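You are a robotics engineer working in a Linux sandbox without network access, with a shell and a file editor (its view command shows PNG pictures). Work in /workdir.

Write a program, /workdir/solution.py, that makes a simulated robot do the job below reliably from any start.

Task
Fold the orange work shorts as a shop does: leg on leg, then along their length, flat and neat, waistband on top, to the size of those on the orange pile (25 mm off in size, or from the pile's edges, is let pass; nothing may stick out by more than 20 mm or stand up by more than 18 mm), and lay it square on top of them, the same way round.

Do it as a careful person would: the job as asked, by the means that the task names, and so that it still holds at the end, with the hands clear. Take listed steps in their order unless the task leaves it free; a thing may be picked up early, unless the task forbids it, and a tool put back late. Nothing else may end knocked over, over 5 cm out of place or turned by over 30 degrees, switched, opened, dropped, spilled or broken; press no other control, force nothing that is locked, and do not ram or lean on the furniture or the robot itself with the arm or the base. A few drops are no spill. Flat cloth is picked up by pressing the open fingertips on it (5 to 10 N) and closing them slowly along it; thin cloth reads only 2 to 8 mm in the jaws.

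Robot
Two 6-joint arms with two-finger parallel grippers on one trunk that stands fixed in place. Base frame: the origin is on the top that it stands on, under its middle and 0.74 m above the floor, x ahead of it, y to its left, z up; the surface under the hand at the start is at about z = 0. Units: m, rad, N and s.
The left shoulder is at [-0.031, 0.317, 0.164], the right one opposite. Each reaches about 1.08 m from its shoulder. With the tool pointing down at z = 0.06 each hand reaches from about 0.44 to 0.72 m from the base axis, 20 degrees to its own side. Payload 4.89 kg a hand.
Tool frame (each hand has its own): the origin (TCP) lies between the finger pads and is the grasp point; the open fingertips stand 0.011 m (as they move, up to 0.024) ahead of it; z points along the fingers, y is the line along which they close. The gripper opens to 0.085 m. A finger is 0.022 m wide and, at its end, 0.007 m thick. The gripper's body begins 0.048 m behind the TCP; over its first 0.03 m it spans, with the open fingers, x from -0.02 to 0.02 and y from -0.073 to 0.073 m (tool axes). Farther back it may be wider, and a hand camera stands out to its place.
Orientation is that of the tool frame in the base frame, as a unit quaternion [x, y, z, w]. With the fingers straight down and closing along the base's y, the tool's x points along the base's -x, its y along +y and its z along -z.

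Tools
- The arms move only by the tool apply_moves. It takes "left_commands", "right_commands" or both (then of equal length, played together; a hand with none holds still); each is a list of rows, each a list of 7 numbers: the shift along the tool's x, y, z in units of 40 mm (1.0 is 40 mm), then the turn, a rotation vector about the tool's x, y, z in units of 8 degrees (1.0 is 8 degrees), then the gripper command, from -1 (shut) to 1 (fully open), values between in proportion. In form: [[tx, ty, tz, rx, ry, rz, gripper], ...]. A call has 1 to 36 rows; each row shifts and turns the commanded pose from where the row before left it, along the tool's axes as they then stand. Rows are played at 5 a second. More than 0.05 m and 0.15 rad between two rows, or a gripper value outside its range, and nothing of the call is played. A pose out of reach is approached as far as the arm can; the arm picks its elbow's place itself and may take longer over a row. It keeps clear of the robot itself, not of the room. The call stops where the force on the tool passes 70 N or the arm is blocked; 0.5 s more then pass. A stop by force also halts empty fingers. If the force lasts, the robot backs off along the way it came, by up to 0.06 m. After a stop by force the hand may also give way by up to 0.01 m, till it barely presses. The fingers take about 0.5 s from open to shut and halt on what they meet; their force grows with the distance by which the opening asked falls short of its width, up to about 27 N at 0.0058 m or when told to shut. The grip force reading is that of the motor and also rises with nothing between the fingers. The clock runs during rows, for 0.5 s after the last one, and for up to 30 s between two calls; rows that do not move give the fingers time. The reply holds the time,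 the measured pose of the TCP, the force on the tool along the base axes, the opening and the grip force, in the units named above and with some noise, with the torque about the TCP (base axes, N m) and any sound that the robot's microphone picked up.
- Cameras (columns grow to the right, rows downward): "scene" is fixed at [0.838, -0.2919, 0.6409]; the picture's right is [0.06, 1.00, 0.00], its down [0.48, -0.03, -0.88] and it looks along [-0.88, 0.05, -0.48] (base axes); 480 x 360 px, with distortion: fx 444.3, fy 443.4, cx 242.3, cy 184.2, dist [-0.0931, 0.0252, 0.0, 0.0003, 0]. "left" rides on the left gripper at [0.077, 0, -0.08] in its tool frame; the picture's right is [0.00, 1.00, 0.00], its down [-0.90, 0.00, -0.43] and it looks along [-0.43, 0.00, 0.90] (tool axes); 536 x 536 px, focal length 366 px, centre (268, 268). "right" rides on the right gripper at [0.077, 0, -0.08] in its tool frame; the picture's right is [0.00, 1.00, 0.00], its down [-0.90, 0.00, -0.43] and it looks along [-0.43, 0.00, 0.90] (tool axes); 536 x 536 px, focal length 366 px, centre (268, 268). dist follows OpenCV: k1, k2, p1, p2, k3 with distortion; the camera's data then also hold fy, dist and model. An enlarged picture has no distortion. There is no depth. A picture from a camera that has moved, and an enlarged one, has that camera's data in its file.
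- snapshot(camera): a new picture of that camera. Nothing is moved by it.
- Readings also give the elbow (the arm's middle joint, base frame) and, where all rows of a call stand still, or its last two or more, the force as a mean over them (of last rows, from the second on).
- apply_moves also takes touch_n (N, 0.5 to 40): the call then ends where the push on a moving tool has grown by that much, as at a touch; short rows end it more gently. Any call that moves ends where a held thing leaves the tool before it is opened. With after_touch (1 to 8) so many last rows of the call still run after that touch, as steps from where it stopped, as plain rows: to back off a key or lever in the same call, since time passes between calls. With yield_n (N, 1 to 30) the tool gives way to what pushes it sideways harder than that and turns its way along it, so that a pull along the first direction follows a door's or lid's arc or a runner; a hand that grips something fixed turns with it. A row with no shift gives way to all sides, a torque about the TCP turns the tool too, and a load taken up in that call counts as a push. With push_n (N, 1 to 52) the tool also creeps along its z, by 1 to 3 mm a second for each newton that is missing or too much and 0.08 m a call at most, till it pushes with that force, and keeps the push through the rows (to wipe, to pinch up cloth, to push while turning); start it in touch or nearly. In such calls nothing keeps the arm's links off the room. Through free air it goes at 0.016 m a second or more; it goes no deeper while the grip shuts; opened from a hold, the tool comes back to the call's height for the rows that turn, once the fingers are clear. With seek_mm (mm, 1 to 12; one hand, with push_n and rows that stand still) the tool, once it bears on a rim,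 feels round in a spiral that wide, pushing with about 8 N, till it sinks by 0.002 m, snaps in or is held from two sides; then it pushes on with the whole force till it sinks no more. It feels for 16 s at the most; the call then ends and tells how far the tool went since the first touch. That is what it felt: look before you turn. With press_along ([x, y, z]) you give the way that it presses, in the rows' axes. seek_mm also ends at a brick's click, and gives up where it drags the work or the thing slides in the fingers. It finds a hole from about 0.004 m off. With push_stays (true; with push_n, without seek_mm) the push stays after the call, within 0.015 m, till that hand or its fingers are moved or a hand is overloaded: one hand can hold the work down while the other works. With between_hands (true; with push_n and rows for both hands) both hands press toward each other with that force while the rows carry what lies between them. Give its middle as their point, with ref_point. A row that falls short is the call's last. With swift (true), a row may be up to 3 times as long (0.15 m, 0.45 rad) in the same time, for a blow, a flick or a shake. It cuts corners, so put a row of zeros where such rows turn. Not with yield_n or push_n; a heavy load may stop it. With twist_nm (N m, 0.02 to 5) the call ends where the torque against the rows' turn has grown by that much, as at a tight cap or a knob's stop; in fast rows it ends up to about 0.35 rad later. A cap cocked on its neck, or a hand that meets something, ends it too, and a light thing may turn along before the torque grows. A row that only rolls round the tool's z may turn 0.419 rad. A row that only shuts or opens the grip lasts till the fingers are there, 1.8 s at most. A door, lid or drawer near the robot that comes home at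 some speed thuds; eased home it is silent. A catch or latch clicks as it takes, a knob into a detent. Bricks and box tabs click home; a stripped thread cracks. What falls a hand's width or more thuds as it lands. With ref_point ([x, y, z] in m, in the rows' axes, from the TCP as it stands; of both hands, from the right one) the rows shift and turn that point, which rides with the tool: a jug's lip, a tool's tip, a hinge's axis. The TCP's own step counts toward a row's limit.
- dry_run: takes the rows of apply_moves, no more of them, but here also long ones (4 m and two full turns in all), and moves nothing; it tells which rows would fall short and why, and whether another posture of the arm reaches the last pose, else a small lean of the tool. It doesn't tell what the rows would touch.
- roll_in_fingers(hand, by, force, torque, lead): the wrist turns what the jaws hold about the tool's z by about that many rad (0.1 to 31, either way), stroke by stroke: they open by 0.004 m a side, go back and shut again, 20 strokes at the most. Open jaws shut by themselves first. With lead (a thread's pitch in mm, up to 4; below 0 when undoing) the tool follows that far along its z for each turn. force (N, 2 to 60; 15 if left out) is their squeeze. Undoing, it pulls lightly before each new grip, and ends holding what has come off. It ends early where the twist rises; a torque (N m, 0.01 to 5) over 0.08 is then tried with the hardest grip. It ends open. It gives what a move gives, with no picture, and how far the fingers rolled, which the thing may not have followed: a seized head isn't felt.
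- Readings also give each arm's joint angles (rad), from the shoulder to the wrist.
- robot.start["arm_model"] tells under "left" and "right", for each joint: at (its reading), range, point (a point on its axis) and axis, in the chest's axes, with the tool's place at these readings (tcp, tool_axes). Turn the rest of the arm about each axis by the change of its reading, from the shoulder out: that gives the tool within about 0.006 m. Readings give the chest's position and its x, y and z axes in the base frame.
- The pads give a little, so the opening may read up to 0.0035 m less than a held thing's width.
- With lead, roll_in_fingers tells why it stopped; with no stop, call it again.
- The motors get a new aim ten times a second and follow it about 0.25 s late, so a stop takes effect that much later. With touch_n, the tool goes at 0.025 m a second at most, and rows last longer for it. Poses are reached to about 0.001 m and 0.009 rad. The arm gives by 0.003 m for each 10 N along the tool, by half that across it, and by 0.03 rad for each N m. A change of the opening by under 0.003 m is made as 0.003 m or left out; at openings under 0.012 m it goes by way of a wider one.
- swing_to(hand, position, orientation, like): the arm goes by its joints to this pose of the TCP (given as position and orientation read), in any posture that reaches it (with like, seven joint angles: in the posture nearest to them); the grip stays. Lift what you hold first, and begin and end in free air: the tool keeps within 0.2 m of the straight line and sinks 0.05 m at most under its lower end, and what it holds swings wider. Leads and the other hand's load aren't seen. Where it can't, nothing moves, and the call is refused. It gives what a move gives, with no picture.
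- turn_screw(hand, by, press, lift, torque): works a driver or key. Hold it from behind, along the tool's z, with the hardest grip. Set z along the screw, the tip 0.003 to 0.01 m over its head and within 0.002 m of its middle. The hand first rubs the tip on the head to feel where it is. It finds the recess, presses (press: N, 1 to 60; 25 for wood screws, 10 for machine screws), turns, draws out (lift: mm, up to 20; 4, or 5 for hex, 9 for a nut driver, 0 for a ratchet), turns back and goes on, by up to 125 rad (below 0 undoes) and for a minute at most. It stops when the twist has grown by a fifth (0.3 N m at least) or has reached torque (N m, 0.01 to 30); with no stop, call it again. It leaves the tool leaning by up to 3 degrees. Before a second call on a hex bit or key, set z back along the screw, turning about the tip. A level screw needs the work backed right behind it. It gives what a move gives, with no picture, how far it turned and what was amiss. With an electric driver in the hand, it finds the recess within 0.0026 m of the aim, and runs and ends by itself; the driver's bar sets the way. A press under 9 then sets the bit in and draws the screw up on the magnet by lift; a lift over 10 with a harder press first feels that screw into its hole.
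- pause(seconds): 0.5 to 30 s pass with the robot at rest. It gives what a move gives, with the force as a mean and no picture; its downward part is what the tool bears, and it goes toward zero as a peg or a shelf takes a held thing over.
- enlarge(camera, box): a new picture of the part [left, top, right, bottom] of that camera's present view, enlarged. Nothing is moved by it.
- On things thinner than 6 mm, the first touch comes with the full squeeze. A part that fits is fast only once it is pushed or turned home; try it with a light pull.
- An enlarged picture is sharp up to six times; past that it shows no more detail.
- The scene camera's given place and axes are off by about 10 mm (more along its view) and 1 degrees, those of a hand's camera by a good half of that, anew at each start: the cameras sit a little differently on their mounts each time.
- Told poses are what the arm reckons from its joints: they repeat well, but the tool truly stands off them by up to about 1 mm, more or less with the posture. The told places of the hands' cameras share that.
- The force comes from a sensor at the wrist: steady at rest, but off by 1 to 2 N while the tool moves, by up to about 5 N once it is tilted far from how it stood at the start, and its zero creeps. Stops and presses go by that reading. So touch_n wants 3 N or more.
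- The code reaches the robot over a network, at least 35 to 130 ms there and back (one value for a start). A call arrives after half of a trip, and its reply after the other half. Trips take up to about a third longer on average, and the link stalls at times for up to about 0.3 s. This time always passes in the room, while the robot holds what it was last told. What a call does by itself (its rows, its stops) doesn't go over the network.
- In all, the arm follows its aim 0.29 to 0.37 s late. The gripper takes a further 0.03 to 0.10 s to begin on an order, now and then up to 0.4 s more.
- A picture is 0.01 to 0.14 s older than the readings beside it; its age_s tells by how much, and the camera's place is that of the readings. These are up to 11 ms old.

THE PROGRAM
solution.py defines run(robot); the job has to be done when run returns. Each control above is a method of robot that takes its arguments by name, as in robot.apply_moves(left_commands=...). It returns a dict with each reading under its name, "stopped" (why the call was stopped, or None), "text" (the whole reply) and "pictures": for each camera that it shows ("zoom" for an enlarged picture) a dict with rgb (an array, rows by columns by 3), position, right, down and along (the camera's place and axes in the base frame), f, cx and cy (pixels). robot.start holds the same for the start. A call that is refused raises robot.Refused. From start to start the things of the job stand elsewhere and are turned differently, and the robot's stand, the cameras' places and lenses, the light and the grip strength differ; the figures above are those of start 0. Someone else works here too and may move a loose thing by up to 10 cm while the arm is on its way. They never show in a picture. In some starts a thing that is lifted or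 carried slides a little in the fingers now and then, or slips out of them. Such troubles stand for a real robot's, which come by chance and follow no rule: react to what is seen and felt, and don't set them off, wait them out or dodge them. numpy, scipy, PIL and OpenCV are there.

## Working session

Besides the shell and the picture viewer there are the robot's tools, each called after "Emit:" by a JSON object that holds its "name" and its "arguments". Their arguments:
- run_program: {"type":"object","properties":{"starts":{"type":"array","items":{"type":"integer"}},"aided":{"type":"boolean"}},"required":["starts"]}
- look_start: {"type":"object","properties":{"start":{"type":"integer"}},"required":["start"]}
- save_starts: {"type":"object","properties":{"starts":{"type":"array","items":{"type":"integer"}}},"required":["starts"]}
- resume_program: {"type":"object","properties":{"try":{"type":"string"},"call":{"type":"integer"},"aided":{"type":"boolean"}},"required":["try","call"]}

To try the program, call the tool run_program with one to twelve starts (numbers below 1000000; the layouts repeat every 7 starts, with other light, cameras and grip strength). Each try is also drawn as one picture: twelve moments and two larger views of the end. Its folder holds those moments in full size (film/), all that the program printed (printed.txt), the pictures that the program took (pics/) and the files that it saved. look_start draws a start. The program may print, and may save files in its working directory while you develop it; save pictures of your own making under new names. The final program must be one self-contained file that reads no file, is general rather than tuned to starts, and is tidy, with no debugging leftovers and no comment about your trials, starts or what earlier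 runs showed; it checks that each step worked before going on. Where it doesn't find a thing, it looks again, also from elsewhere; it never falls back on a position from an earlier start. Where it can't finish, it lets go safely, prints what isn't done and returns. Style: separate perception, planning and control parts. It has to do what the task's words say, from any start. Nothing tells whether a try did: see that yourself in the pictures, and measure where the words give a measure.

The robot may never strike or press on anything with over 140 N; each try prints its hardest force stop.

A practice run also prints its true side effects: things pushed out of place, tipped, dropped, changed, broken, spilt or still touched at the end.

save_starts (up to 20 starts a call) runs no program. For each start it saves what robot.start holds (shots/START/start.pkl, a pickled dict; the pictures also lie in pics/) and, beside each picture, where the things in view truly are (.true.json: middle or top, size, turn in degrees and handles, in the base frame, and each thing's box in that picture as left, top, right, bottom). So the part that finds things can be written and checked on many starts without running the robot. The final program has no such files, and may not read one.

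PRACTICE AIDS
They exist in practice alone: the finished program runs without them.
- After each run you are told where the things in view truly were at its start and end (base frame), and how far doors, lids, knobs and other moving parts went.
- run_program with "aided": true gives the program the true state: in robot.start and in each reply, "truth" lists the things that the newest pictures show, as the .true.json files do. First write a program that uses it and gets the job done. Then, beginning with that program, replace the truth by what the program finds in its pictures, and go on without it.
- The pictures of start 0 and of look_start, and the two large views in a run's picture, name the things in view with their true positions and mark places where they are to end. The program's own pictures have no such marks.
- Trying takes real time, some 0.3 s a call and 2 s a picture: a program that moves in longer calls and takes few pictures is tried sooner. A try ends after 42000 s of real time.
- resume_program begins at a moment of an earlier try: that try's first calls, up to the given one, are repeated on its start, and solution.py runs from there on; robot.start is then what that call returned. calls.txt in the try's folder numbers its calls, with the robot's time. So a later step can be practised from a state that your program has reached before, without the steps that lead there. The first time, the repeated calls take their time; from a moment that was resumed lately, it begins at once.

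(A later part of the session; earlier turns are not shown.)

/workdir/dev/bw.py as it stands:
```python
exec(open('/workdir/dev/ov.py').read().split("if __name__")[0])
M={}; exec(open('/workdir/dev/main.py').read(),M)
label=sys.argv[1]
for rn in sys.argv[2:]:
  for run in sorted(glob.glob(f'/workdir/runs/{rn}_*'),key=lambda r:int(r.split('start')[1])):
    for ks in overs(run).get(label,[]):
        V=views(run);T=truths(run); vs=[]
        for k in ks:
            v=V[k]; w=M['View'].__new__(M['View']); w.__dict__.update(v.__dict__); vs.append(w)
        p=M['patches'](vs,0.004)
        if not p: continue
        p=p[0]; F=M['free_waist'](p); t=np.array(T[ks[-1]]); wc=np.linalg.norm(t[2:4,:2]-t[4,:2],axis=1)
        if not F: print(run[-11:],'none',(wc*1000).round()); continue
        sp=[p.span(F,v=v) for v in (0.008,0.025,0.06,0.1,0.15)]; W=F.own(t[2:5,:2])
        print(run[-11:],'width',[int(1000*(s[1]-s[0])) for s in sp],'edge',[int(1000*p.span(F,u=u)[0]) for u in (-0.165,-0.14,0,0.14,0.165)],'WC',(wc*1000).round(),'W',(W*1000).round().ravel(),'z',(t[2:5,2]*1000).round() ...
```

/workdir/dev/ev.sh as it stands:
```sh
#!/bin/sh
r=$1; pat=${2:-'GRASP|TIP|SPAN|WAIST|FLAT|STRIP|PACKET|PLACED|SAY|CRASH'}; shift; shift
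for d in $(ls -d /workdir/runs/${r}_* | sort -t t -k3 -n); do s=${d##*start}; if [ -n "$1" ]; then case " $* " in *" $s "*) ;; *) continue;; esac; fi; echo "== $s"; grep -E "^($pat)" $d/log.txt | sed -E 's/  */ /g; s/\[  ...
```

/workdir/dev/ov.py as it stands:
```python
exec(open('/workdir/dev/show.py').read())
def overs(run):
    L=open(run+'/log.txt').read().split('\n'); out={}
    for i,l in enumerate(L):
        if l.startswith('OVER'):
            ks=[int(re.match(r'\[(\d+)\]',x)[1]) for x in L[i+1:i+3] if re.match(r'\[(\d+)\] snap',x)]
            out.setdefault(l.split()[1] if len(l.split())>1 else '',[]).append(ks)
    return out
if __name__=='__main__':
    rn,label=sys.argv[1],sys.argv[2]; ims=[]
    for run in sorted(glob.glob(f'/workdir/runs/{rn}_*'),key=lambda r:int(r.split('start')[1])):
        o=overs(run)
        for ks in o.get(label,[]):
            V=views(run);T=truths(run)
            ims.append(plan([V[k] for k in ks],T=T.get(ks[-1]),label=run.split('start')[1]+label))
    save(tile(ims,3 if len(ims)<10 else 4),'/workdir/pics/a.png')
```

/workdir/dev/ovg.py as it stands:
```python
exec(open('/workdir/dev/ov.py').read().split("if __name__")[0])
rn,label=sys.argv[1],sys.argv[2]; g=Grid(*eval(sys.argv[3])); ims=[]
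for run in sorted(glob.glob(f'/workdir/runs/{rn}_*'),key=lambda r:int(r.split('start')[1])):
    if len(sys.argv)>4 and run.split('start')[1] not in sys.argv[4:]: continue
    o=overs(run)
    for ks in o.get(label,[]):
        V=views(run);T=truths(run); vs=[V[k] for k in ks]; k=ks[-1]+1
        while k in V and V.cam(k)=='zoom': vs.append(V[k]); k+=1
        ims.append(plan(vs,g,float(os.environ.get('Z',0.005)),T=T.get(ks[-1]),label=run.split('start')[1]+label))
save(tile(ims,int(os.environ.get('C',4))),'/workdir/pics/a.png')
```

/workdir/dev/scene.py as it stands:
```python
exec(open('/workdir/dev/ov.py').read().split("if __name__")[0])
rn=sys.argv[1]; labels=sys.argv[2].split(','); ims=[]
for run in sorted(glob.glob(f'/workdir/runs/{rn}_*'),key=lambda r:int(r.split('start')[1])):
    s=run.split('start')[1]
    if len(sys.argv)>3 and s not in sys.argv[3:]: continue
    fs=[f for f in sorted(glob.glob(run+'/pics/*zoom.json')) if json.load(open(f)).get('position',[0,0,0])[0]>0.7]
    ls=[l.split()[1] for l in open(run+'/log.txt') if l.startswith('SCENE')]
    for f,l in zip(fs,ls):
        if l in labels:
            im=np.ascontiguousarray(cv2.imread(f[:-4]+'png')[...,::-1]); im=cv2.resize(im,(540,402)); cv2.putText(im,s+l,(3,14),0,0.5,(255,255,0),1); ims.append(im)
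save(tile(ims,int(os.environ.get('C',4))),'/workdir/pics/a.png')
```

Emit:
{"name": "run_program", "arguments": {"starts": [108,109,110,111,112,113,114,115,116,117,118,119], "aided": true}}

```text
start 108: the program ran to its end; ended at 301 s after 159 calls; force stops 0; side effects: none; picture: runs/019_start108/film.png
truly, at the start (base frame, m): orange work shorts middle [0.077, -0.173, 0.03], its own corners (two of the hem, then the upper outer ends) [[0.02, -0.175, 0.001], [0.109, -0.068, 0.002], [0.053, -0.143, 0.029], [0.187, -0.122, 0.002]], the middle of its top edge [0.156, -0.108, 0.002], 22% lying open; folded orange shorts middle [0.109, -0.703, 0.024], turned -99.0 degrees
truly, at the end (base frame, m): orange work shorts middle [0.093, -0.685, 0.041], its own corners (two of the hem, then the upper outer ends) [[0.144, -0.857, 0.037], [0.11, -0.849, 0.034], [0.236, -0.739, 0.056], [0.247, -0.741, 0.036]], the middle of its top edge [0.261, -0.563, 0.042], 33% lying open
The shorts lie folded on the pile.

start 109: the program ran to its end; ended at 198 s after 86 calls; force stops 0; side effects: none; picture: runs/019_start109/film.png
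truly, at the start (base frame, m): orange work shorts middle [0.077, -0.173, 0.03], its own corners (two of the hem, then the upper outer ends) [[0.02, -0.175, 0.001], [0.109, -0.068, 0.002], [0.053, -0.143, 0.029], [0.187, -0.122, 0.002]], the middle of its top edge [0.156, -0.108, 0.002], 22% lying open; folded orange shorts middle [0.206, -0.673, 0.024], turned -77.0 degrees; folded orange shorts middle [0.192, -0.682, 0.008], turned -79.0 degrees
truly, at the end (base frame, m): orange work shorts middle [0.252, -0.005, 0.01], its own corners (two of the hem, then the upper outer ends) [[0.176, 0.287, 0.004], [0.221, -0.316, 0.009], [0.451, -0.185, 0.003], [0.45, 0.185, 0.016]], the middle of its top edge [0.452, 0.0, 0.003], 66% lying open
Not done: the shorts are not folded on the pile, because the shorts could not be laid flat in time.

start 110: the program ran to its end; ended at 163 s after 74 calls; force stops 0; side effects: none; picture: runs/019_start110/film.png
truly, at the start (base frame, m): orange work shorts middle [0.077, -0.173, 0.03], its own corners (two of the hem, then the upper outer ends) [[0.02, -0.175, 0.001], [0.109, -0.068, 0.002], [0.053, -0.143, 0.029], [0.187, -0.122, 0.002]], the middle of its top edge [0.156, -0.108, 0.002], 22% lying open
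truly, at the end (base frame, m): orange work shorts middle [0.314, -0.002, 0.005], its own corners (two of the hem, then the upper outer ends) [[0.523, 0.268, 0.001], [0.548, -0.293, 0.013], [0.093, -0.157, 0.012], [0.098, 0.171, 0.009]], the middle of its top edge [0.088, 0.0, 0.005], 88% lying open
Not done: the shorts are not folded on the pile, because the shorts could not be laid flat in time.

start 111: the program ran to its end; ended at 173 s after 77 calls; force stops 0; side effects: none; picture: runs/019_start111/film.png
truly, at the start (base frame, m): orange work shorts middle [0.077, -0.173, 0.03], its own corners (two of the hem, then the upper outer ends) [[0.02, -0.175, 0.001], [0.109, -0.068, 0.002], [0.053, -0.143, 0.029], [0.187, -0.122, 0.002]], the middle of its top edge [0.156, -0.108, 0.002], 22% lying open
truly, at the end (base frame, m): orange work shorts middle [0.336, 0.012, 0.005], its own corners (two of the hem, then the upper outer ends) [[0.512, 0.191, 0.001], [0.565, -0.289, 0.014], [0.098, -0.149, 0.012], [0.112, 0.203, 0.006]], the middle of its top edge [0.112, 0.026, 0.008], 89% lying open
Taking the job up again: stopped in row 24 (right hand): the held thing left the tool; the commanded pose is now the measured one
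Not done: the shorts are not folded on the pile, because the shorts could not be laid flat in time.

start 112: the program ran to its end; ended at 228 s after 96 calls; force stops 0; side effects: none; picture: runs/019_start112/film.png
truly, at the start (base frame, m): orange work shorts middle [0.077, -0.173, 0.03], its own corners (two of the hem, then the upper outer ends) [[0.02, -0.175, 0.001], [0.109, -0.068, 0.002], [0.053, -0.143, 0.029], [0.187, -0.122, 0.002]], the middle of its top edge [0.156, -0.108, 0.002], 22% lying open; folded orange shorts middle [0.207, -0.688, 0.024], turned -84.0 degrees; folded orange shorts middle [0.19, -0.699, 0.008], turned -86.0 degrees
truly, at the end (base frame, m): orange work shorts middle [0.269, -0.006, 0.009], its own corners (two of the hem, then the upper outer ends) [[0.174, 0.292, 0.002], [0.213, -0.208, 0.039], [0.47, -0.178, 0.007], [0.466, 0.171, 0.012]], the middle of its top edge [0.465, -0.002, 0.014], 64% lying open
Not done: the shorts are not folded on the pile, because the shorts could not be laid flat in time.

start 113: the program ran to its end; ended at 163 s after 74 calls; force stops 0; side effects: none; picture: runs/019_start113/film.png
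truly, at the start (base frame, m): orange work shorts middle [0.077, -0.173, 0.03], its own corners (two of the hem, then the upper outer ends) [[0.02, -0.175, 0.001], [0.109, -0.068, 0.002], [0.053, -0.143, 0.029], [0.187, -0.122, 0.002]], the middle of its top edge [0.156, -0.108, 0.002], 22% lying open
truly, at the end (base frame, m): orange work shorts middle [0.325, -0.012, 0.005], its own corners (two of the hem, then the upper outer ends) [[0.546, -0.253, 0.006], [0.565, 0.277, 0.011], [0.101, 0.156, 0.01], [0.096, -0.177, 0.008]], the middle of its top edge [0.092, -0.006, 0.002], 90% lying open
Not done: the shorts are not folded on the pile, because the shorts could not be laid flat in time.

start 114: the program ran to its end; ended at 193 s after 85 calls; force stops 0; side effects: none; picture: runs/019_start114/film.png
truly, at the start (base frame, m): orange work shorts middle [0.077, -0.173, 0.03], its own corners (two of the hem, then the upper outer ends) [[0.02, -0.175, 0.001], [0.109, -0.068, 0.002], [0.053, -0.143, 0.029], [0.187, -0.122, 0.002]], the middle of its top edge [0.156, -0.108, 0.002], 22% lying open
truly, at the end (base frame, m): orange work shorts middle [0.169, -0.036, 0.015], its own corners (two of the hem, then the upper outer ends) [[0.213, 0.098, 0.031], [0.113, 0.294, 0.002], [0.086, -0.014, 0.03], [0.094, -0.304, 0.012]], the middle of its top edge [0.128, -0.185, 0.019], 28% lying open
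Not done: the shorts are not folded on the pile, because the shorts could not be laid flat in time.

start 115: the program ran to its end; ended at 286 s after 142 calls; force stops 0; side effects: none; picture: runs/019_start115/film.png
truly, at the start (base frame, m): orange work shorts middle [0.077, -0.173, 0.03], its own corners (two of the hem, then the upper outer ends) [[0.02, -0.175, 0.001], [0.109, -0.068, 0.002], [0.053, -0.143, 0.029], [0.187, -0.122, 0.002]], the middle of its top edge [0.156, -0.108, 0.002], 22% lying open; folded orange shorts middle [0.109, -0.703, 0.024], turned -100.0 degrees; folded orange shorts middle [0.092, -0.704, 0.008], turned -102.0 degrees
truly, at the end (base frame, m): orange work shorts middle [0.372, 0.274, 0.037], its own corners (two of the hem, then the upper outer ends) [[0.385, 0.173, 0.053], [0.274, 0.306, 0.007], [0.376, 0.253, 0.001], [0.475, 0.312, 0.001]], the middle of its top edge [0.449, 0.326, 0.001], 15% lying open
Taking the job up again: a ply slid out of the fingers
Not done: the shorts are not folded on the pile, because the shorts could not be laid flat in time.

start 116: the program ran to its end; ended at 349 s after 181 calls; force stops 0; side effects: none; picture: runs/019_start116/film.png
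truly, at the start (base frame, m): orange work shorts middle [0.077, -0.173, 0.03], its own corners (two of the hem, then the upper outer ends) [[0.02, -0.175, 0.001], [0.109, -0.068, 0.002], [0.053, -0.143, 0.029], [0.187, -0.122, 0.002]], the middle of its top edge [0.156, -0.108, 0.002], 22% lying open; folded orange shorts middle [0.206, -0.673, 0.024], turned -77.0 degrees; folded orange shorts middle [0.192, -0.682, 0.008], turned -79.0 degrees
truly, at the end (base frame, m): orange work shorts middle [0.183, -0.661, 0.042], its own corners (two of the hem, then the upper outer ends) [[0.285, -0.813, 0.037], [0.26, -0.795, 0.035], [0.335, -0.662, 0.052], [0.344, -0.668, 0.038]], the middle of its top edge [0.297, -0.496, 0.038], 31% lying open; folded orange shorts middle [0.211, -0.683, 0.024], turned -75.0 degrees
Taking the job up again: stopped in row 3 (right hand): the held thing left the tool; the commanded pose is now the measured one
The shorts lie folded on the pile.

start 117: the program ran to its end; ended at 188 s after 85 calls; force stops 0; side effects: none; picture: runs/019_start117/film.png
truly, at the start (base frame, m): orange work shorts middle [0.077, -0.173, 0.03], its own corners (two of the hem, then the upper outer ends) [[0.02, -0.175, 0.001], [0.109, -0.068, 0.002], [0.053, -0.143, 0.029], [0.187, -0.122, 0.002]], the middle of its top edge [0.156, -0.108, 0.002], 22% lying open; folded orange shorts middle [0.132, -0.688, 0.024], turned -77.0 degrees; folded orange shorts middle [0.117, -0.696, 0.008], turned -79.0 degrees
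truly, at the end (base frame, m): orange work shorts middle [0.256, -0.012, 0.008], its own corners (two of the hem, then the upper outer ends) [[0.086, 0.297, 0.005], [0.169, -0.173, 0.037], [0.458, -0.215, 0.007], [0.468, 0.144, 0.019]], the middle of its top edge [0.467, -0.025, 0.003], 71% lying open
Taking the job up again: stopped in row 13 (right hand): the held thing left the tool; the commanded pose is now the measured one
Not done: the shorts are not folded on the pile, because the shorts could not be laid flat in time.

start 118: the program ran to its end; ended at 157 s after 69 calls; force stops 0; side effects: none; picture: runs/019_start118/film.png
truly, at the start (base frame, m): orange work shorts middle [0.077, -0.173, 0.03], its own corners (two of the hem, then the upper outer ends) [[0.02, -0.175, 0.001], [0.109, -0.068, 0.002], [0.053, -0.143, 0.029], [0.187, -0.122, 0.002]], the middle of its top edge [0.156, -0.108, 0.002], 22% lying open
truly, at the end (base frame, m): orange work shorts middle [0.255, -0.003, 0.01], its own corners (two of the hem, then the upper outer ends) [[0.174, 0.288, 0.015], [0.042, -0.251, 0.001], [0.478, -0.178, 0.006], [0.463, 0.179, 0.011]], the middle of its top edge [0.472, 0.008, 0.005], 71% lying open
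Not done: the shorts are not folded on the pile, because the shorts could not be laid flat in time.

start 119: the program ran to its end; ended at 235 s after 97 calls; force stops 0; side effects: none; picture: runs/019_start119/film.png
truly, at the start (base frame, m): orange work shorts middle [0.077, -0.173, 0.03], its own corners (two of the hem, then the upper outer ends) [[0.02, -0.175, 0.001], [0.109, -0.068, 0.002], [0.053, -0.143, 0.029], [0.187, -0.122, 0.002]], the middle of its top edge [0.156, -0.108, 0.002], 22% lying open; folded orange shorts middle [0.207, -0.687, 0.024], turned -84.0 degrees; folded orange shorts middle [0.19, -0.699, 0.008], turned -86.0 degrees
truly, at the end (base frame, m): orange work shorts middle [0.162, 0.031, 0.019], its own corners (two of the hem, then the upper outer ends) [[0.144, 0.32, 0.021], [0.137, -0.197, 0.012], [0.282, 0.049, 0.004], [0.104, 0.26, 0.009]], the middle of its top edge [0.176, 0.149, 0.045], 33% lying open
Not done: the shorts are not folded on the pile, because the shorts could not be laid flat in time.
```

```bash
cd /workdir; W=100 dev/ev.sh 019 'GRASP|TIP|SPAN|WAIST|SAY|FLAT' | grep -v inf | sed -E 's/from \[[^]]*\]//; s/lack.*//' | tr '\n' ';' | sed 's/== /\n== /g; s/WAIST None None None/W-/g; s/GRASP right/\n  G/g' | cut -c1-700; python3 dev/ov.py 019 HH
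```

```text
== 108;W-;
  G [.178 -.158] .051;TIP [.404 -.151]  L .51 H1 .006 H0 .221;TIP [.298 -.235]  L .61 W3 .022 H0 .028;TIP [.25 -.335]  L .53 H1 .011 H0 .371;TIP [.298 -.115]  L .57 H1 .005 H0 .428;TIP [.338 -.167]  L .67 H0 .015 W3 .145;TIP [.39 -.179]  L .66 H1 .007 W2 .198;TIP [.37 -.167]  L .67 H0 .018 W2 .291;SPAN .63;WAIST [.455 .01 ] 182.7 None .362;SPAN .355;FLAT [.076 .017] -2.9 .018 ;SAY The shorts lie folded on the pile.;
== 109;W-;
  G [.178 -.16 ] .05;TIP [.431 -.151]  L .51 H1 .009 H0 .2;TIP [.35 -.247]  L .59 H0 .07 W3 .084;TIP [.296 -.315]  L .54 H1 .005 H0 .368;TIP [.311 -.127]  L .56 H1 .004 H0 .4;TIP [.346 -.247]  L .59 H0 .055 W3 .118;TIP [.416 -.348]  L .49 H1 .061 W2 .22;TIP [.43 -.083]  L .55 H1 .064 W2 .229;TIP [.478 -.298]  L .55 H0 .118 W2 .21;TIP [.422 -.115]  L .57 H0 .046 W3 .219;SPAN .575;WAIST [.306 .012] 192.7 None .369;SPAN .362;W-;
  G [.412 .088] .186;TIP [.418 -.269]  L .39 H1 .007 W3 .064;TIP [.355 -.099]  L .44 H1 .007 W2 .091;TIP [.335 -.195]  L .65 H0 .047 W3 .058;TIP [.351 -.435]  L .41 H1 .049 W3 .259;TIP [.377 -.079]  L .47 H1 .005 W2 .294;TIP [.33 -.137]  L .70 H0 .022 W3 .19;SPAN .618;SAY Not done: the shorts are not folded on the pile, because the shorts could not be laid flat in ti;
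== 110;W-;
  G [.174 -.156] .05;TIP [.417 -.155]  L .50 H1 .006 H0 .198;TIP [.423 -.215]  L .62 H0 .058 W2 .182;TIP [.359 -.287]  L .55 H1 .01 W2 .245;TIP [.404 -.115]  L .58 H1 .01 W2 .338;TIP [.395 -.241]  L .60 H0 .117 W2 .182;TIP [.383 -.231]  L .61 H1 .011 W2 .324;TIP [.399 -.211]  L .63 H0 .092 W3 .242;SPAN .568;W-;
  G [.3 .024] .1;TIP [.332 -.115]  L .55 H0 .003 H1 .193;TIP [.375 -.183]  L .66 H1 .008 W2 .08;TIP [.339 -.138]  L .70 H0 .008 W3 .113;SPAN .629;WAIST [.47 -.03] 177.2 .286 .364;SPAN .361;SAY Not done: the shorts are not folded on the pile, because the shorts could not be laid flat in ti;
== 111;W-;
  G [.174 -.154] .051;TIP [.424 -.147]  L .51 H1 .003 H0 .197;TIP [.268 -.227]  L .63 H0 .033 W3 .058;TIP [.321 -.271]  L .57 H1 .011 W2 .42;TIP [.339 -.131]  L .59 H1 .008 W2 .396;TIP [.395 -.225]  L .61 H0 .026 W3 .109;TIP [.353 -.201]  L .64 W2 .006 H1 .205;TIP [.341 -.291]  L .55 H0 .01 H1 .126;TIP [.364 -.133]  L .56 H0 .009 H1 .158;SPAN .58;W-;
  G [.306 .006] .113;TIP [.405 -.141]  L .52 H0 .009 W3 .063;TIP [.307 -.231]  L .62 H1 .004 W3 .162;TIP [.42 -.103]  L .74 H0 .008 W3 .219;SPAN .63;WAIST [.502 .003] 180.4 .284 .370;SPAN .355;SAY Taking the job up again: stopped in row 24 (right hand): the held thing left the tool; the comma;SAY Not done: the shorts are not folded on the pile, because the shorts could not be laid flat in ti;
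== 112;W-;
  G [.174 -.156] .051;TIP [.427 -.155]  L .51 H1 .008 H0 .198;TIP [.462 -.179]  L .66 H0 .037 W3 .224;TIP [.346 -.331]  L .51 H1 .011 W2 .171;TIP [.333 -.123]  L .53 H1 .014 W2 .212;TIP [.182 -.183]  L .70 H0 .008 W3 .19;SPAN .63;W-;
  G [.412 .088] .157;TIP [.295 -.169]  L .51 H1 .048 H0 .139;TIP [.311 -.253]  L .59 H0 .151 W3 .203;TIP [.33 -.141]  L .60 H0 .01 W3 .163;TIP [.321 -.359]  L .49 H1 .045 W2 .193;TIP [.411 -.093]  L .53 H1 .01 W2 .115;TIP [.401 -.117]  L .72 H0 .005 W3 .141;SPAN .63;W-;
  G [.236 -.02 ] .156;TIP [.321 -.331]  L .35 H0 .004 H1 .116;TIP [.3 -.145]  L .36 H0 .007 H1 .094;TIP [.395 -.189]  L .65 H1 .009 W2 .196;TIP [.261 -.201]  L .66 H0 .011 W3 .196;TIP [.374 -.329]  L .51 H1 .006 W2 .076;TIP [.401 -.067]  L .58 H1 .008 W2 .057;TIP [.491 -.145]  L .70 H0 .007 W3 .24;SPAN .63;SAY Not done: the shorts are not folded on the pile, because the shorts could not be laid flat in ti;
== 113;W-;
  G [.174 -.156] .051;TIP [.423 -.151]  L .51 H1 .008 H0 .193;TIP [.399 -.267]  L .57 H0 .145 W3 .149;TIP [.36 -.036]  L .68 H0 .021 W3 .09;TIP [.33 -.237]  L .61 W2 .005 H1 .195;TIP [.369 -.329]  L .51 H0 .005 H1 .133;TIP [.312 -.097]  L .56 H0 .023 H1 .183;TIP [.254 -.235]  L .62 W2 .024 H1 .05;TIP [.367 -.367]  L .47 H0 .011 W3 .19;TIP [.33 -.085]  L .53 H0 .023 H1 .17;SPAN .558;W-;
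  G [.276 -.014] .1;TIP [.444 -.153]  L .51 H0 .007 W3 .086;TIP [.355 -.155]  L .68 H1 .012 W2 .236;SPAN .63;WAIST [.491 -.003] 182.5 .289 .356;SPAN .343;SAY Not done: the shorts are not folded on the pile, because the shorts could not be laid flat in ti;
== 114;W-;
  G [.174 -.154] .05;TIP [.438 -.149]  L .51 H1 .004 H0 .199;TIP [.27 -.205]  L .65 H0 .019 W3 .058;TIP [.323 -.255]  L .59 H1 .012 H0 .448;TIP [.34 -.131]  L .60 H1 .009 W2 .446;TIP [.426 -.263]  L .58 W2 .139 H0 .139;TIP [.326 -.096]  L .63 H0 .021 W3 .061;TIP [.281 -.339]  L .52 H1 .008 W2 .179;TIP [.287 -.095]  L .58 H1 .003 W2 .223;TIP [.363 -.168]  L .67 H0 .01 W3 .113;SPAN .605;W-;
  G [.286 .026] .105;TIP [.314 -.079]  L .59 H0 .008 H1 .169;TIP [.353 -.187]  L .65 H1 .007 W2 .143;TIP [.457 -.167]  L .67 H0 .007 W3 .235;TIP [.249 -.234]  L .63 H1 .024 W2 .149;TIP [.433 -.283]  L .56 W3 .006 H0 .116;TIP [.444 -.083]  L .61 W3 .003 H0 .175;TIP [.333 -.302]  L .54 H1 .027 H0 .136;TIP [.375 -.117]  L .57 H1 .003 H0 .207;SPAN .598;SAY Not done: the shorts are not folded on the pile, because the shorts could not be laid flat in ti;
== 115;W-;
  G [.184 -.164] .051;TIP [.453 -.141]  L .52 H1 .006 H0 .201;TIP [.402 -.202]  L .64 H0 .131 W3 .15;TIP [.5 -.336]  L .52 H1 .017 W2 .198;TIP [.456 -.087]  L .57 H1 .009 W2 .189;TIP [.416 -.199]  L .64 H0 .072 W3 .246;TIP [.447 -.241]  L .60 H1 .015 W2 .3;TIP [.439 -.273]  L .57 H0 .057 W2 .132;TIP [.397 -.088]  L .62 H0 .014 W3 .179;SPAN .619;WAIST [.43 .002] 184.1 None .369;SPAN .361;FLAT [.104 -.007] 1.6 .014 ;SAY Taking the job up again: a ply slid out of the fingers;SAY Not done: the shorts are not folded on the pile, because the shorts could not be laid flat in ti;
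== 116;W-;
  G [.174 -.154] .051;TIP [.428 -.151]  L .51 H1 .006 H0 .199;TIP [.329 -.243]  L .60 H0 .051 W3 .119;TIP [.333 -.387]  L .46 H1 .021 W2 .13;TIP [.38 -.089]  L .51 H1 .083 W2 .26;TIP [.469 -.231]  L .61 H0 .104 W3 .234;TIP [.359 -.235]  L .60 H1 .01 W2 .306;TIP [.36 -.229]  L .61 H0 .009 W3 .138;SPAN .63;WAIST [.447 -.002] 184.0 None .369;SAY Taking the job up again: stopped in row 3 (right hand): the held thing left the tool; the comman;WAIST [.457 .023] 185.0 None .357;SPAN .354;FLAT [.099 .001] 1.6 .013 ;SAY The shorts lie folded on the pile.;
== 117;W-;
  G [.174 -.154] .05;TIP [.417 -.147]  L .51 H1 .004 H0 .197;SAY Taking the job up again: stopped in row 13 (right hand): the held thing left the tool; the comma;W-;
  G [.396 .072] .074;TIP [.317 -.359]  L .32 W3 .048 W2 .054;TIP [.373 -.133]  L .33 W2 .019 W3 .066;TIP [.412 -.399]  L .44 H1 .029 H0 .188;TIP [.412 -.073]  L .51 H1 .008 H0 .205;TIP [.422 -.193]  L .65 W3 .133 H0 .135;TIP [.368 -.299]  L .54 H1 .008 W2 .239;TIP [.373 -.083]  L .60 H1 .007 W2 .327;TIP [.409 -.263]  L .57 H0 .079 W2 .158;TIP [.291 -.109]  L .62 W3 .006 H0 .109;TIP [.308 -.329]  L .52 H1 .095 H0 .184;TIP [.319 -.107]  L .56 H1 .003 H0 .218;SPAN .59;W-;
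  G [.21 -.008] .137;TIP [.429 -.129]  L .53 H0 .004 H1 .201;TIP [.361 -.165]  L .67 H1 .007 W2 .187;TIP [.361 -.133]  L .71 H0 .005 W3 .178;SPAN .63;SAY Not done: the shorts are not folded on the pile, because the shorts could not be laid flat in ti;
== 118;W-;
  G [.174 -.156] .05;TIP [.426 -.145]  L .52 H1 .006 H0 .192;TIP [.265 -.219]  L .64 H0 .014 W3 .038;TIP [.248 -.271]  L .59 H1 .011 H0 .438;TIP [.292 -.159]  L .59 H1 .017 W2 .428;TIP [.287 -.279]  L .57 H0 .059 W3 .093;TIP [.358 -.107]  L .61 H0 .033 W3 .089;TIP [.366 -.339]  L .50 H1 .009 W2 .15;TIP [.415 -.099]  L .54 H1 .013 W2 .185;TIP [.379 -.208]  L .63 H0 .071 W3 .183;SPAN .593;W-;
  G [.274 .004] .088;TIP [.28 -.071]  L .61 H0 .008 H1 .222;TIP [.43 -.165]  L .67 H1 .013 W2 .176;TIP [.409 -.147]  L .69 H0 .007 W3 .207;SPAN .63;SAY Not done: the shorts are not folded on the pile, because the shorts could not be laid flat in ti;
== 119;W-;
  G [.174 -.156] .05;TIP [.451 -.149]  L .51 H1 .008 H0 .211;TIP [.304 -.193]  L .65 H0 .043 W3 .111;TIP [.341 -.339]  L .50 H1 .038 W2 .092;TIP [.405 -.081]  L .56 H1 .01 W2 .165;TIP [.37 -.227]  L .61 H0 .042 W3 .153;TIP [.384 -.305]  L .53 H1 .014 W2 .226;TIP [.377 -.109]  L .56 H1 .01 W2 .318;TIP [.353 -.229]  L .61 H0 .053 W3 .139;SPAN .592;WAIST [.236 .068] 179.1 None .518;SPAN .37;W-;
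  G [.358 .094] .108;TIP [.429 -.23 ]  L .43 W3 .016 W2 .071;TIP [.342 -.347]  L .26 W2 .013 H0 .043;TIP [.418 -.143]  L .30 W2 .147 H1 .157;TIP [.322 -.371]  L .48 H1 .019 W2 .069;TIP [.394 -.062]  L .55 W2 .042 H1 .067;TIP [.404 -.342]  L .50 H0 .079 H1 .134;TIP [.345 -.089]  L .55 H0 .018 H1 .209;TIP [.378 -.195]  L .64 H1 .034 W2 .147;TIP [.298 -.239]  L .61 H0 .008 W3 .085;SPAN .617;SAY Not done: the shorts are not folded on the pile, because the shorts could not be laid flat in ti;
```

View /workdir/pics/a.png

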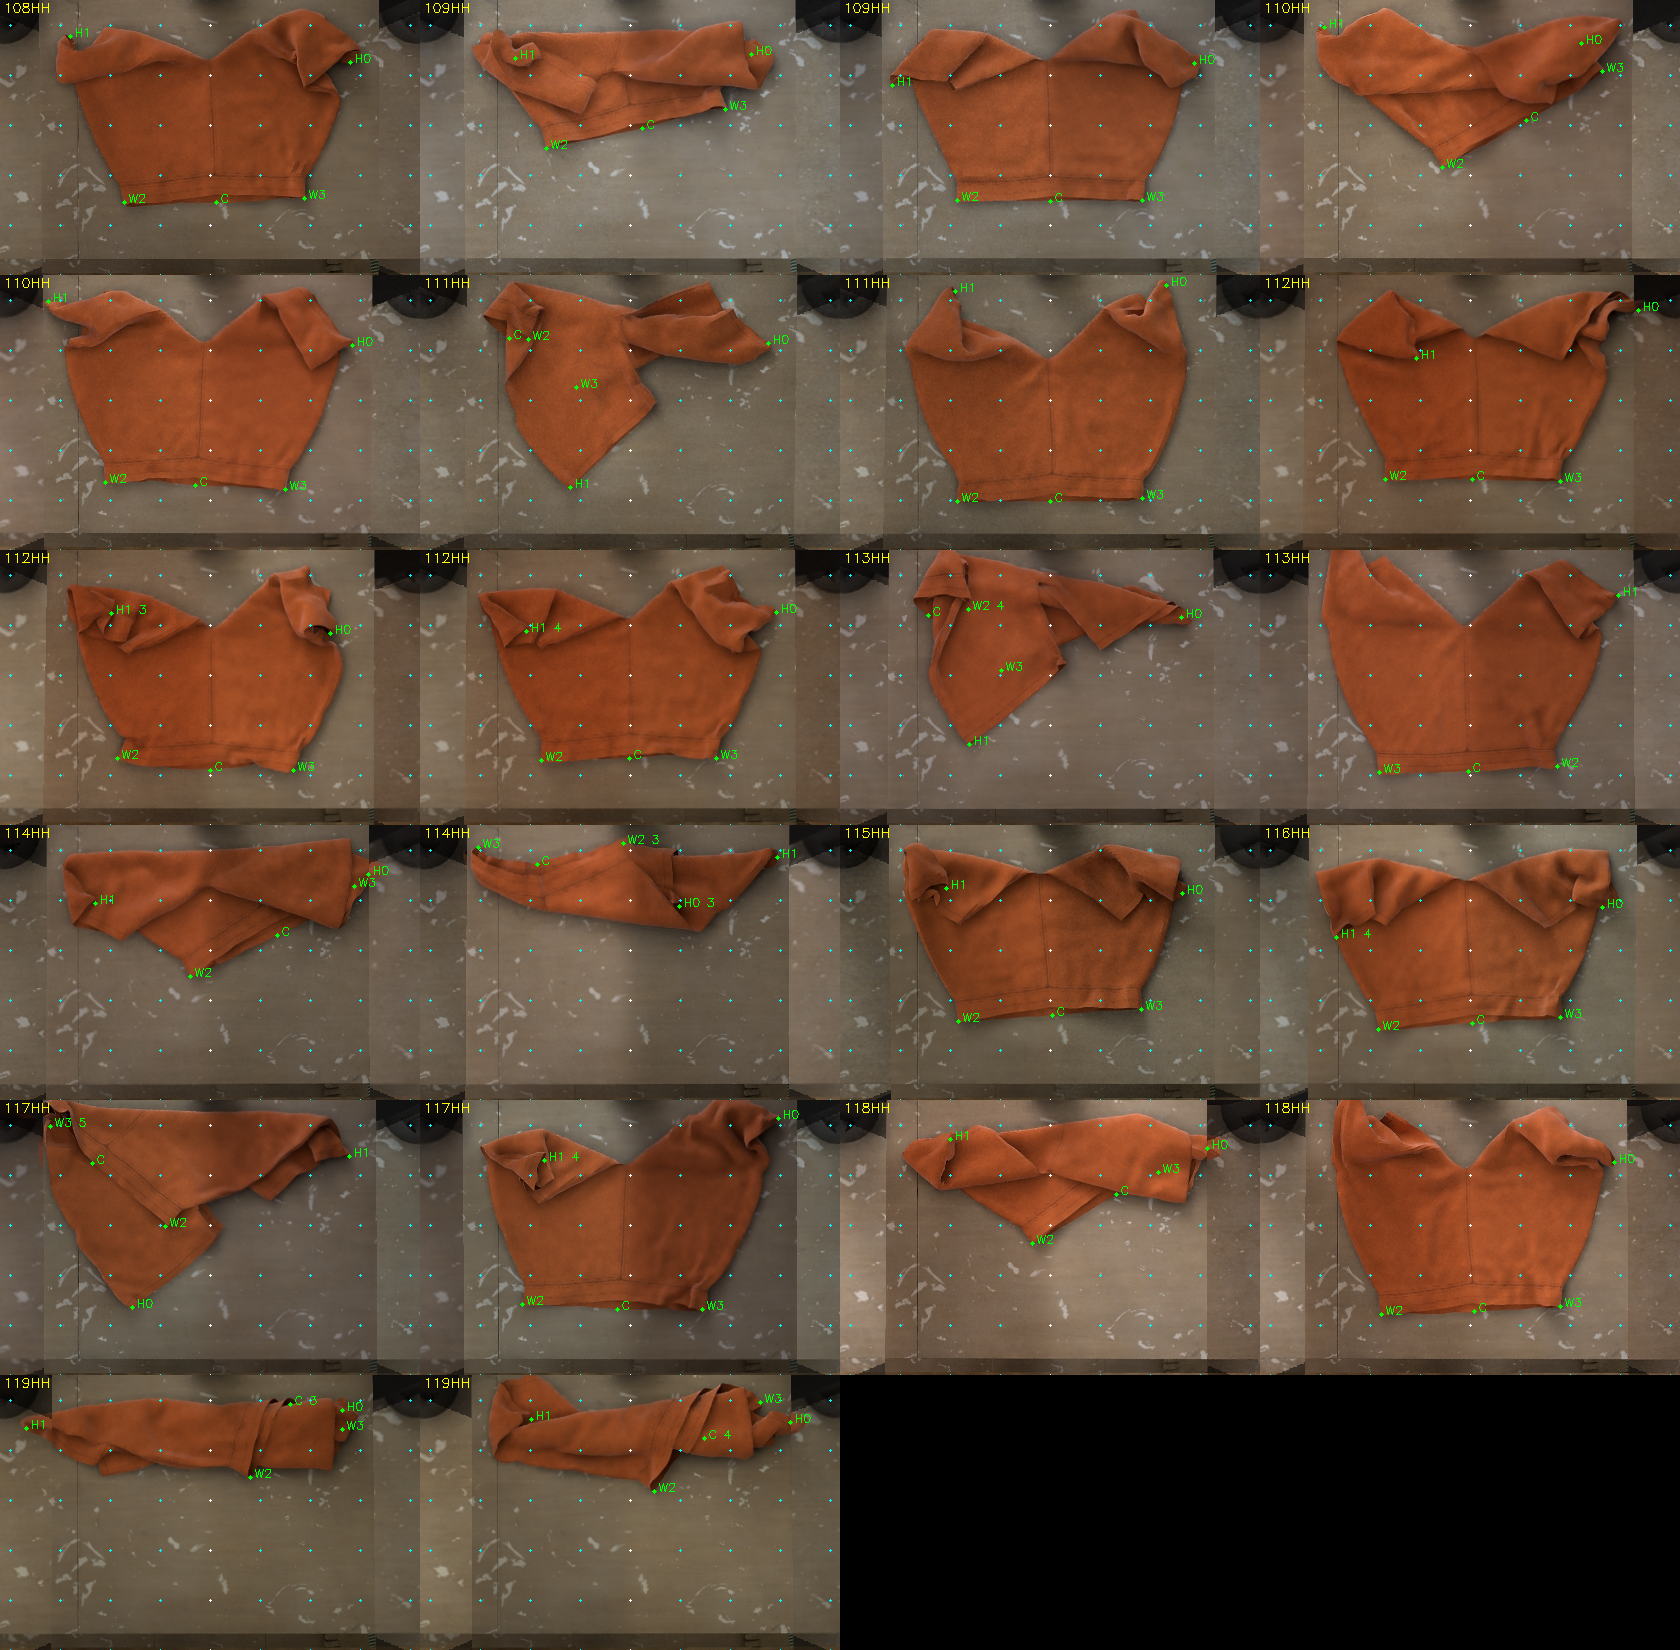

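```bash
cd /workdir; W=270 dev/ev.sh 019 'STATE|PLACED|PACKET|STRIP|FLAT|PILE|SAY' 108 115 116 | grep -v inf; python3 dev/bw.py HH 019 | grep -v none; sed -i 's/M\[.free_waist.\](p)/M["free_waist"](p,0.1)/' dev/bw.py;  python3 dev/bw.py HH 019 | grep -v none
```

```text
== 108
FLAT [.076 .017] -2.9 .018 lack [.005 -.001 .002 .001 .001 .004 .002 .009 . .018 -.001 .001] crotch .276 top .033 Wz [.008 .007]
STATE before WC [.183 .173] z [.006 .011 .008 .007 .006] top .033
STATE after right+left WC [.185 .175] z [.006 .011 .005 .006 .006] top .025
STRIP True [.093 .025] -2.8 excess [-.002 .009 .013 .022 .023 .032] [-.002 -.006] [.326 .466] H,W,C [.319 .448 .306 .433 .171 .027 .171 -.006 .005 .006] z [.007 .015 .038 .006 .021] top .038 open .49 box [.056 .454 .329 .445 .179 -.003 .004 .005]
STATE before WC [.168 .166] z [.007 .015 .038 .006 .021] top .038
STATE after right WC [.166 .166] z [.007 .015 .038 .006 .014] top .038
STATE before WC [.166 .166] z [.007 .015 .038 .006 .014] top .038
STATE after left WC [.167 .165] z [.007 .015 .024 .007 .014] top .038
STRIP True [.093 .024] -3.2 excess [-.002 .011 .016 .026 .027 .034] [-.002 -.006] [.331 .467] H,W,C [.324 .446 .311 .431 .174 .027 .172 -.007 .008 .008] z [.007 .015 .024 .007 .014] top .038 open .49 box [.061 .454 .334 .442 .181 -.006 .003 .007]
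PACKET True [.234 .28 ] -89.0 [-.004 -.003] [.316 .281] H,W,C [.299 .102 .294 .12 .167 .012 .178 -.001 .001 .002] z [.002 .002 .041 .006 .016] top .041 open .31 box [.279 .277 .305 .087 .001 .002 .009 .266]
PILE [.107 -.699] -9.7 .94 ([.109, -.703, .024], -9.0)
PILE [.353 -.707] 4.7 .99 ([.356, -.709, .024], 6.0)
PILE [.354 -.199] .4 .91 ([.358, -.202, .024], 1.0)
STATE before WC [.169 .176] z [.037 .034 .07 .036 .046] top .071
STATE after right WC [.177 .178] z [.037 .034 .058 .037 .043] top .062
PLACED .016 [-.01 -.007] [.319 .284] H,W,C [.297 .086 .291 .12 .172 .005 .174 -.008 -.004 -.007] z [.037 .034 .058 .037 .043] top .062 open .33 box [.308 .079 -.004 -.007 -.002 .266 .27 .276]
STATE before WC [.177 .178] z [.037 .034 .058 .037 .043] top .062
STATE after right WC [.178 .178] z [.037 .034 .056 .037 .043] top .062
STATE before WC [.178 .178] z [.037 .034 .056 .037 .043] top .062
STATE after right WC [.178 .178] z [.037 .034 .056 .036 .043] top .062
STATE before WC [.178 .178] z [.037 .034 .056 .036 .043] top .062
STATE after right WC [.178 .178] z [.037 .034 .056 .036 .043] top .062
STATE before WC [.178 .178] z [.037 .034 .056 .036 .043] top .062
STATE after right WC [.177 .178] z [.037 .034 .057 .037 .041] top .062
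PLACED .017 [-.01 -.007] [.317 .285] H,W,C [.297 .086 .291 .12 .172 .004 .174 -.007 -.004 -.008] z [.037 .034 .057 .037 .041] top .062 open .33 box [.308 .079 -.004 -.008 -.003 .267 .27 .276]
PILE [.343 -.71 ] -2.7 .54 ([.34, -.718, .024], 1.0)
PILE [.116 -.702] -6.0 .55 ([.111, -.713, .024], -4.0)
SAY The shorts lie folded on the pile.
== 115
FLAT [.104 -.007] 1.6 .014 lack [. . .002 .005 .004 .004 .004 .008 .014 .011 .061 .055] crotch .273 top .041 Wz [.011 .009]
STATE before WC [.167 .17 ] z [.001 .001 .011 .009 .002] top .041
STATE after right+left WC [.167 .171] z [.001 .001 .01 .007 .002] top .041
STRIP True [.1 -. ] -.6 excess [-.006 -.006 -.003 . -.001 -.02 ] [-.001 -.004] [.288 .469] H,W,C [.244 .408 .263 .461 .165 .018 .166 -.005 .005 .005] z [.001 .027 .035 .008 .019] top .045 open .45 box [.032 .442 .271 .456 .176 -.003 .004 .004]
STATE before WC [.161 .161] z [.001 .027 .035 .008 .019] top .045
STATE after right WC [.165 .166] z [.001 .027 .035 .008 .011] top .045
STATE before WC [.165 .166] z [.001 .027 .035 .008 .011] top .045
STATE after left WC [.177 .168] z [.001 .026 .023 .008 .012] top .034
STATE before WC [.177 .168] z [.001 .026 .023 .008 .012] top .034
STATE after left WC [.176 .168] z [.001 .026 .022 .008 .012] top .033
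STRIP True [.092 .013] -4.0 excess [.003 -.002 .004 .011 .009 -.006] [-.002 -.004] [.3 .468] H,W,C [.256 .402 .277 .455 .182 .013 .174 -.006 .006 .004] z [.001 .026 .022 .008 .012] top .033 open .46 box [.043 .445 .284 .449 .184 -.005 .006 .004]
PACKET True [.227 .279] -88.1 [-.007 -.004] [.302 .29 ] H,W,C [.283 .09 .285 .132 .17 .009 .175 -.005 .001 -. ] z [.01 .012 .038 .007 .012] top .044 open .32 box [.274 .278 .287 .081 .001 -. -.006 .254]
STATE before WC [.17 .174] z [.01 .012 .038 .007 .012] top .044
STATE after right WC [.17 .174] z [.01 .012 .038 .007 .012] top .044
PACKET False [.227 .28 ] -88.7 [-.005 -.003] [.304 .297] H,W,C [.283 .089 .286 .131 .17 .009 .174 -.004 . .001] z [.01 .012 .038 .007 .012] top .044 open .33 box [.269 .289 .287 .08 . .001 -.004 .257]
PILE [.106 -.701] -9.6 .86 ([.109, -.703, .024], -10.0)
PILE [.352 -.708] 6.1 .97 ([.355, -.709, .024], 7.0)
PILE [.354 -.216] .5 .92 ([.358, -.218, .024], 1.0)
SAY Taking the job up again: a ply slid out of the fingers
PILE [.355 -.217] -.1 .92 ([.358, -.218, .024], 1.0)
PILE [.343 -.718] 1.9 .99 ([.346, -.719, .024], 3.0)
PILE [.108 -.713] -3.4 .89 ([.111, -.715, .024], -3.0)
SAY Not done: the shorts are not folded on the pile, because the shorts could not be laid flat in time.
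== 116
SAY Taking the job up again: stopped in row 3 (right hand): the held thing left the tool; the commanded pose is now the measured one
FLAT [.099 .001] 1.6 .013 lack [.003 -.008 .003 .013 .004 .01 -. -.002 .002 .001 .086 .119] crotch .275 top .038 Wz [.011 .007]
STATE before WC [.186 .171] z [.016 .001 .011 .007 .005] top .038
STATE after right+left WC [.186 .171] z [.016 .001 .007 .007 .005] top .038
STRIP True [.092 -.004] 1.3 excess [.001 -.003 -. .013 .01 .009] [-.002 -.004] [.312 .466] H,W,C [.312 .441 .287 .442 .175 .008 .175 -.005 .003 .01 ] z [.011 .026 .023 .006 .012] top .032 open .46 box [.054 .46 .312 .441 .184 -.003 -. .014]
STATE before WC [.172 .173] z [.011 .026 .023 .006 .012] top .032
STATE after right WC [.174 .176] z [.011 .026 .024 .006 .005] top .032
STATE before WC [.174 .176] z [.011 .026 .024 .006 .005] top .032
STATE after left WC [.175 .175] z [.011 .026 .017 .006 .005] top .032
STRIP True [.095 -.011] 2.7 excess [.007 .003 .002 .012 .007 .014] [-.002 -.003] [.308 .465] H,W,C [.308 .445 .284 .446 .182 .005 .182 -.005 .007 .007] z [.011 .026 .017 .006 .005] top .032 open .47 box [.05 .458 .308 .445 .191 -.003 .007 .007]
PACKET True [.228 .279] -89.4 [-.003 -.003] [.309 .277] H,W,C [.303 .096 .285 .12 .171 .003 .185 -.002 .002 .003] z [.001 .002 .026 .007 .01 ] top .038 open .31 box [.266 .275 .312 .094 .002 .003 .002 .261]
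STATE before WC [.169 .183] z [.001 .002 .026 .007 .01 ] top .038
STATE after right WC [.17 .183] z [.002 .002 .026 .007 .01 ] top .029
PACKET True [.228 .279] -89.4 [-.003 -.003] [.309 .282] H,W,C [.302 .096 .285 .12 .172 .003 .185 -.002 .002 .003] z [.002 .002 .026 .007 .01 ] top .029 open .31 box [.27 .279 .312 .094 .002 .003 .004 .266]
PILE [.203 -.671] 11.6 .99 ([.206, -.673, .024], 13.0)
PILE [.351 -.647] 5.4 .95 ([.355, -.65, .024], 6.0)
PILE [.352 -.199] .4 .88 ([.357, -.203, .024], 1.0)
STATE before WC [.172 .177] z [.037 .036 .057 .039 .04 ] top .066
STATE after right WC [.172 .178] z [.037 .035 .053 .038 .038] top .064
PLACED .006 [-.006 -.005] [.309 .273] H,W,C [.302 .088 .279 .109 .171 .001 .177 -.006 -.001 -.004] z [.037 .035 .053 .038 .038] top .064 open .31 box [.305 .083 -.001 -.004 -.002 .257 .265 .269]
STATE before WC [.172 .178] z [.037 .035 .053 .038 .038] top .064
STATE after right WC [.172 .178] z [.037 .035 .051 .038 .038] top .064
STATE before WC [.172 .178] z [.037 .035 .051 .038 .038] top .064
STATE after right WC [.172 .178] z [.037 .035 .051 .038 .038] top .064
STATE before WC [.172 .178] z [.037 .035 .051 .038 .038] top .064
STATE after right WC [.172 .178] z [.038 .036 .051 .038 .038] top .063
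STATE before WC [.172 .178] z [.038 .036 .051 .038 .038] top .063
STATE after right WC [.171 .179] z [.036 .035 .052 .038 .038] top .063
PLACED .009 [-.008 -.003] [.307 .277] H,W,C [.302 .091 .278 .111 .168 .004 .176 -.004 -.003 -.002] z [.036 .035 .052 .038 .038] top .063 open .31 box [.305 .087 -.003 -.002 -.002 .258 .262 .274]
PILE [.322 -.646] -1.6 .53 ([.339, -.656, .024], .0)
PILE [.191 -.682] 11.3 .52 ([.211, -.683, .024], 15.0)
SAY The shorts lie folded on the pile.
19_start108 width [362, 368, 396, 440, 486] edge [2, 4, 0, 0, 0] WC [182. 178.] W [ 181.    8. -179.    1.   -1.   -0.] z [24. 16.  2.]
19_start109 width [369, 446, 488, 511, 497] edge [3, 2, -1, 0, 1] WC [194. 171.] W [ 184.    1. -182.   -2.  -10.   -3.] z [10. 19.  2.]
19_start109 width [374, 374, 400, 442, 484] edge [-1, 0, 1, 0, 0] WC [185. 185.] W [ 187.    1. -183.    0.    2.   -1.] z [ 3. 16.  3.]
19_start110 width [364, 368, 406, 446, 492] edge [1, 0, 1, 0, -2] WC [181. 179.] W [ 180.   -3. -180.   -0.   -1.   -1.] z [ 6. 14.  2.]
19_start111 width [370, 372, 394, 444, 490] edge [3, 1, 0, 1, 1] WC [187. 182.] W [ 189.    1. -180.    5.    2.   -1.] z [11. 13.  2.]
19_start112 width [350, 352, 386, 430, 482] edge [0, 0, 0, -4, -4] WC [173. 178.] W [ 178.   -3. -173.    1.    5.   -1.] z [ 7. 24.  7.]
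19_start112 width [348, 360, 386, 432, 480] edge [3, -3, -3, 2, 3] WC [188. 165.] W [ 191.   16. -160.   -2.    5.   -6.] z [ 9. 14.  2.]
19_start112 width [350, 358, 394, 438, 486] edge [-3, -2, 1, -2, -3] WC [176. 173.] W [ 182.   -1. -167.   -3.    6.    1.] z [ 7. 12. 14.]
19_start113 width [356, 356, 380, 428, 480] edge [-2, 0, 0, 1, 0] WC [178. 177.] W [-177.    2.  178.    6.    1.   -1.] z [12. 13.  2.]
19_start115 width [369, 371, 401, 443, 485] edge [0, 0, 0, 3, 1] WC [188. 179.] W [ 186.    1. -181.    0.   -2.   -1.] z [ 7. 15.  3.]
19_start116 width [369, 371, 406, 449, 495] edge [0, 0, 3, 0, 0] WC [188. 175.] W [ 181.    1. -182.    1.   -6.    2.] z [16. 24.  4.]
19_start117 width [366, 366, 396, 442, 488] edge [3, 2, 0, 0, -1] WC [190. 169.] W [ 187.   -0. -172.    6.   -3.   -1.] z [ 7. 19.  3.]
19_start118 width [360, 364, 388, 432, 478] edge [0, 1, 0, 1, 0] WC [186. 171.] W [ 182.    2. -176.    1.   -4.   -0.] z [ 6. 11.  5.]
19_start119 width [510, 550, 628, 657, 0] edge [0, 1, -12, 1, 5] WC [166. 113.] W [ -12.  -18. -193.   81.  -90.  128.] z [21.  1. 33.]Traceback (most recent call last):
  File "/workdir/dev/bw.py", line 12, in <module>
    p=p[0]; F=M['free_waist'](p); t=np.array(T[ks[-1]]); wc=np.linalg.norm(t[2:4,:2]-t[4,:2],axis=1)
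              ~~~~~~~~~~~~~~~^^^
TypeError: free_waist() missing 1 required positional argument: 'slack'
```

```bash
cd /workdir; C=5 python3 dev/ovg.py 019 flat "0.04,0.62,-0.36,0.36,0.002"; cp pics/a.png pics/b.png; python3 dev/scene.py 019 placed,again; python3 - <<'E'
import cv2,numpy as np
a=cv2.imread('/workdir/pics/b.png'); b=cv2.imread('/workdir/pics/a.png'); w=max(a.shape[1],b.shape[1])
cv2.imwrite('/workdir/pics/a.png',np.vstack([np.pad(x,((0,0),(0,w-x.shape[1]),(0,0))) for x in (a,b)]))
E
```

```text
(no output)
```

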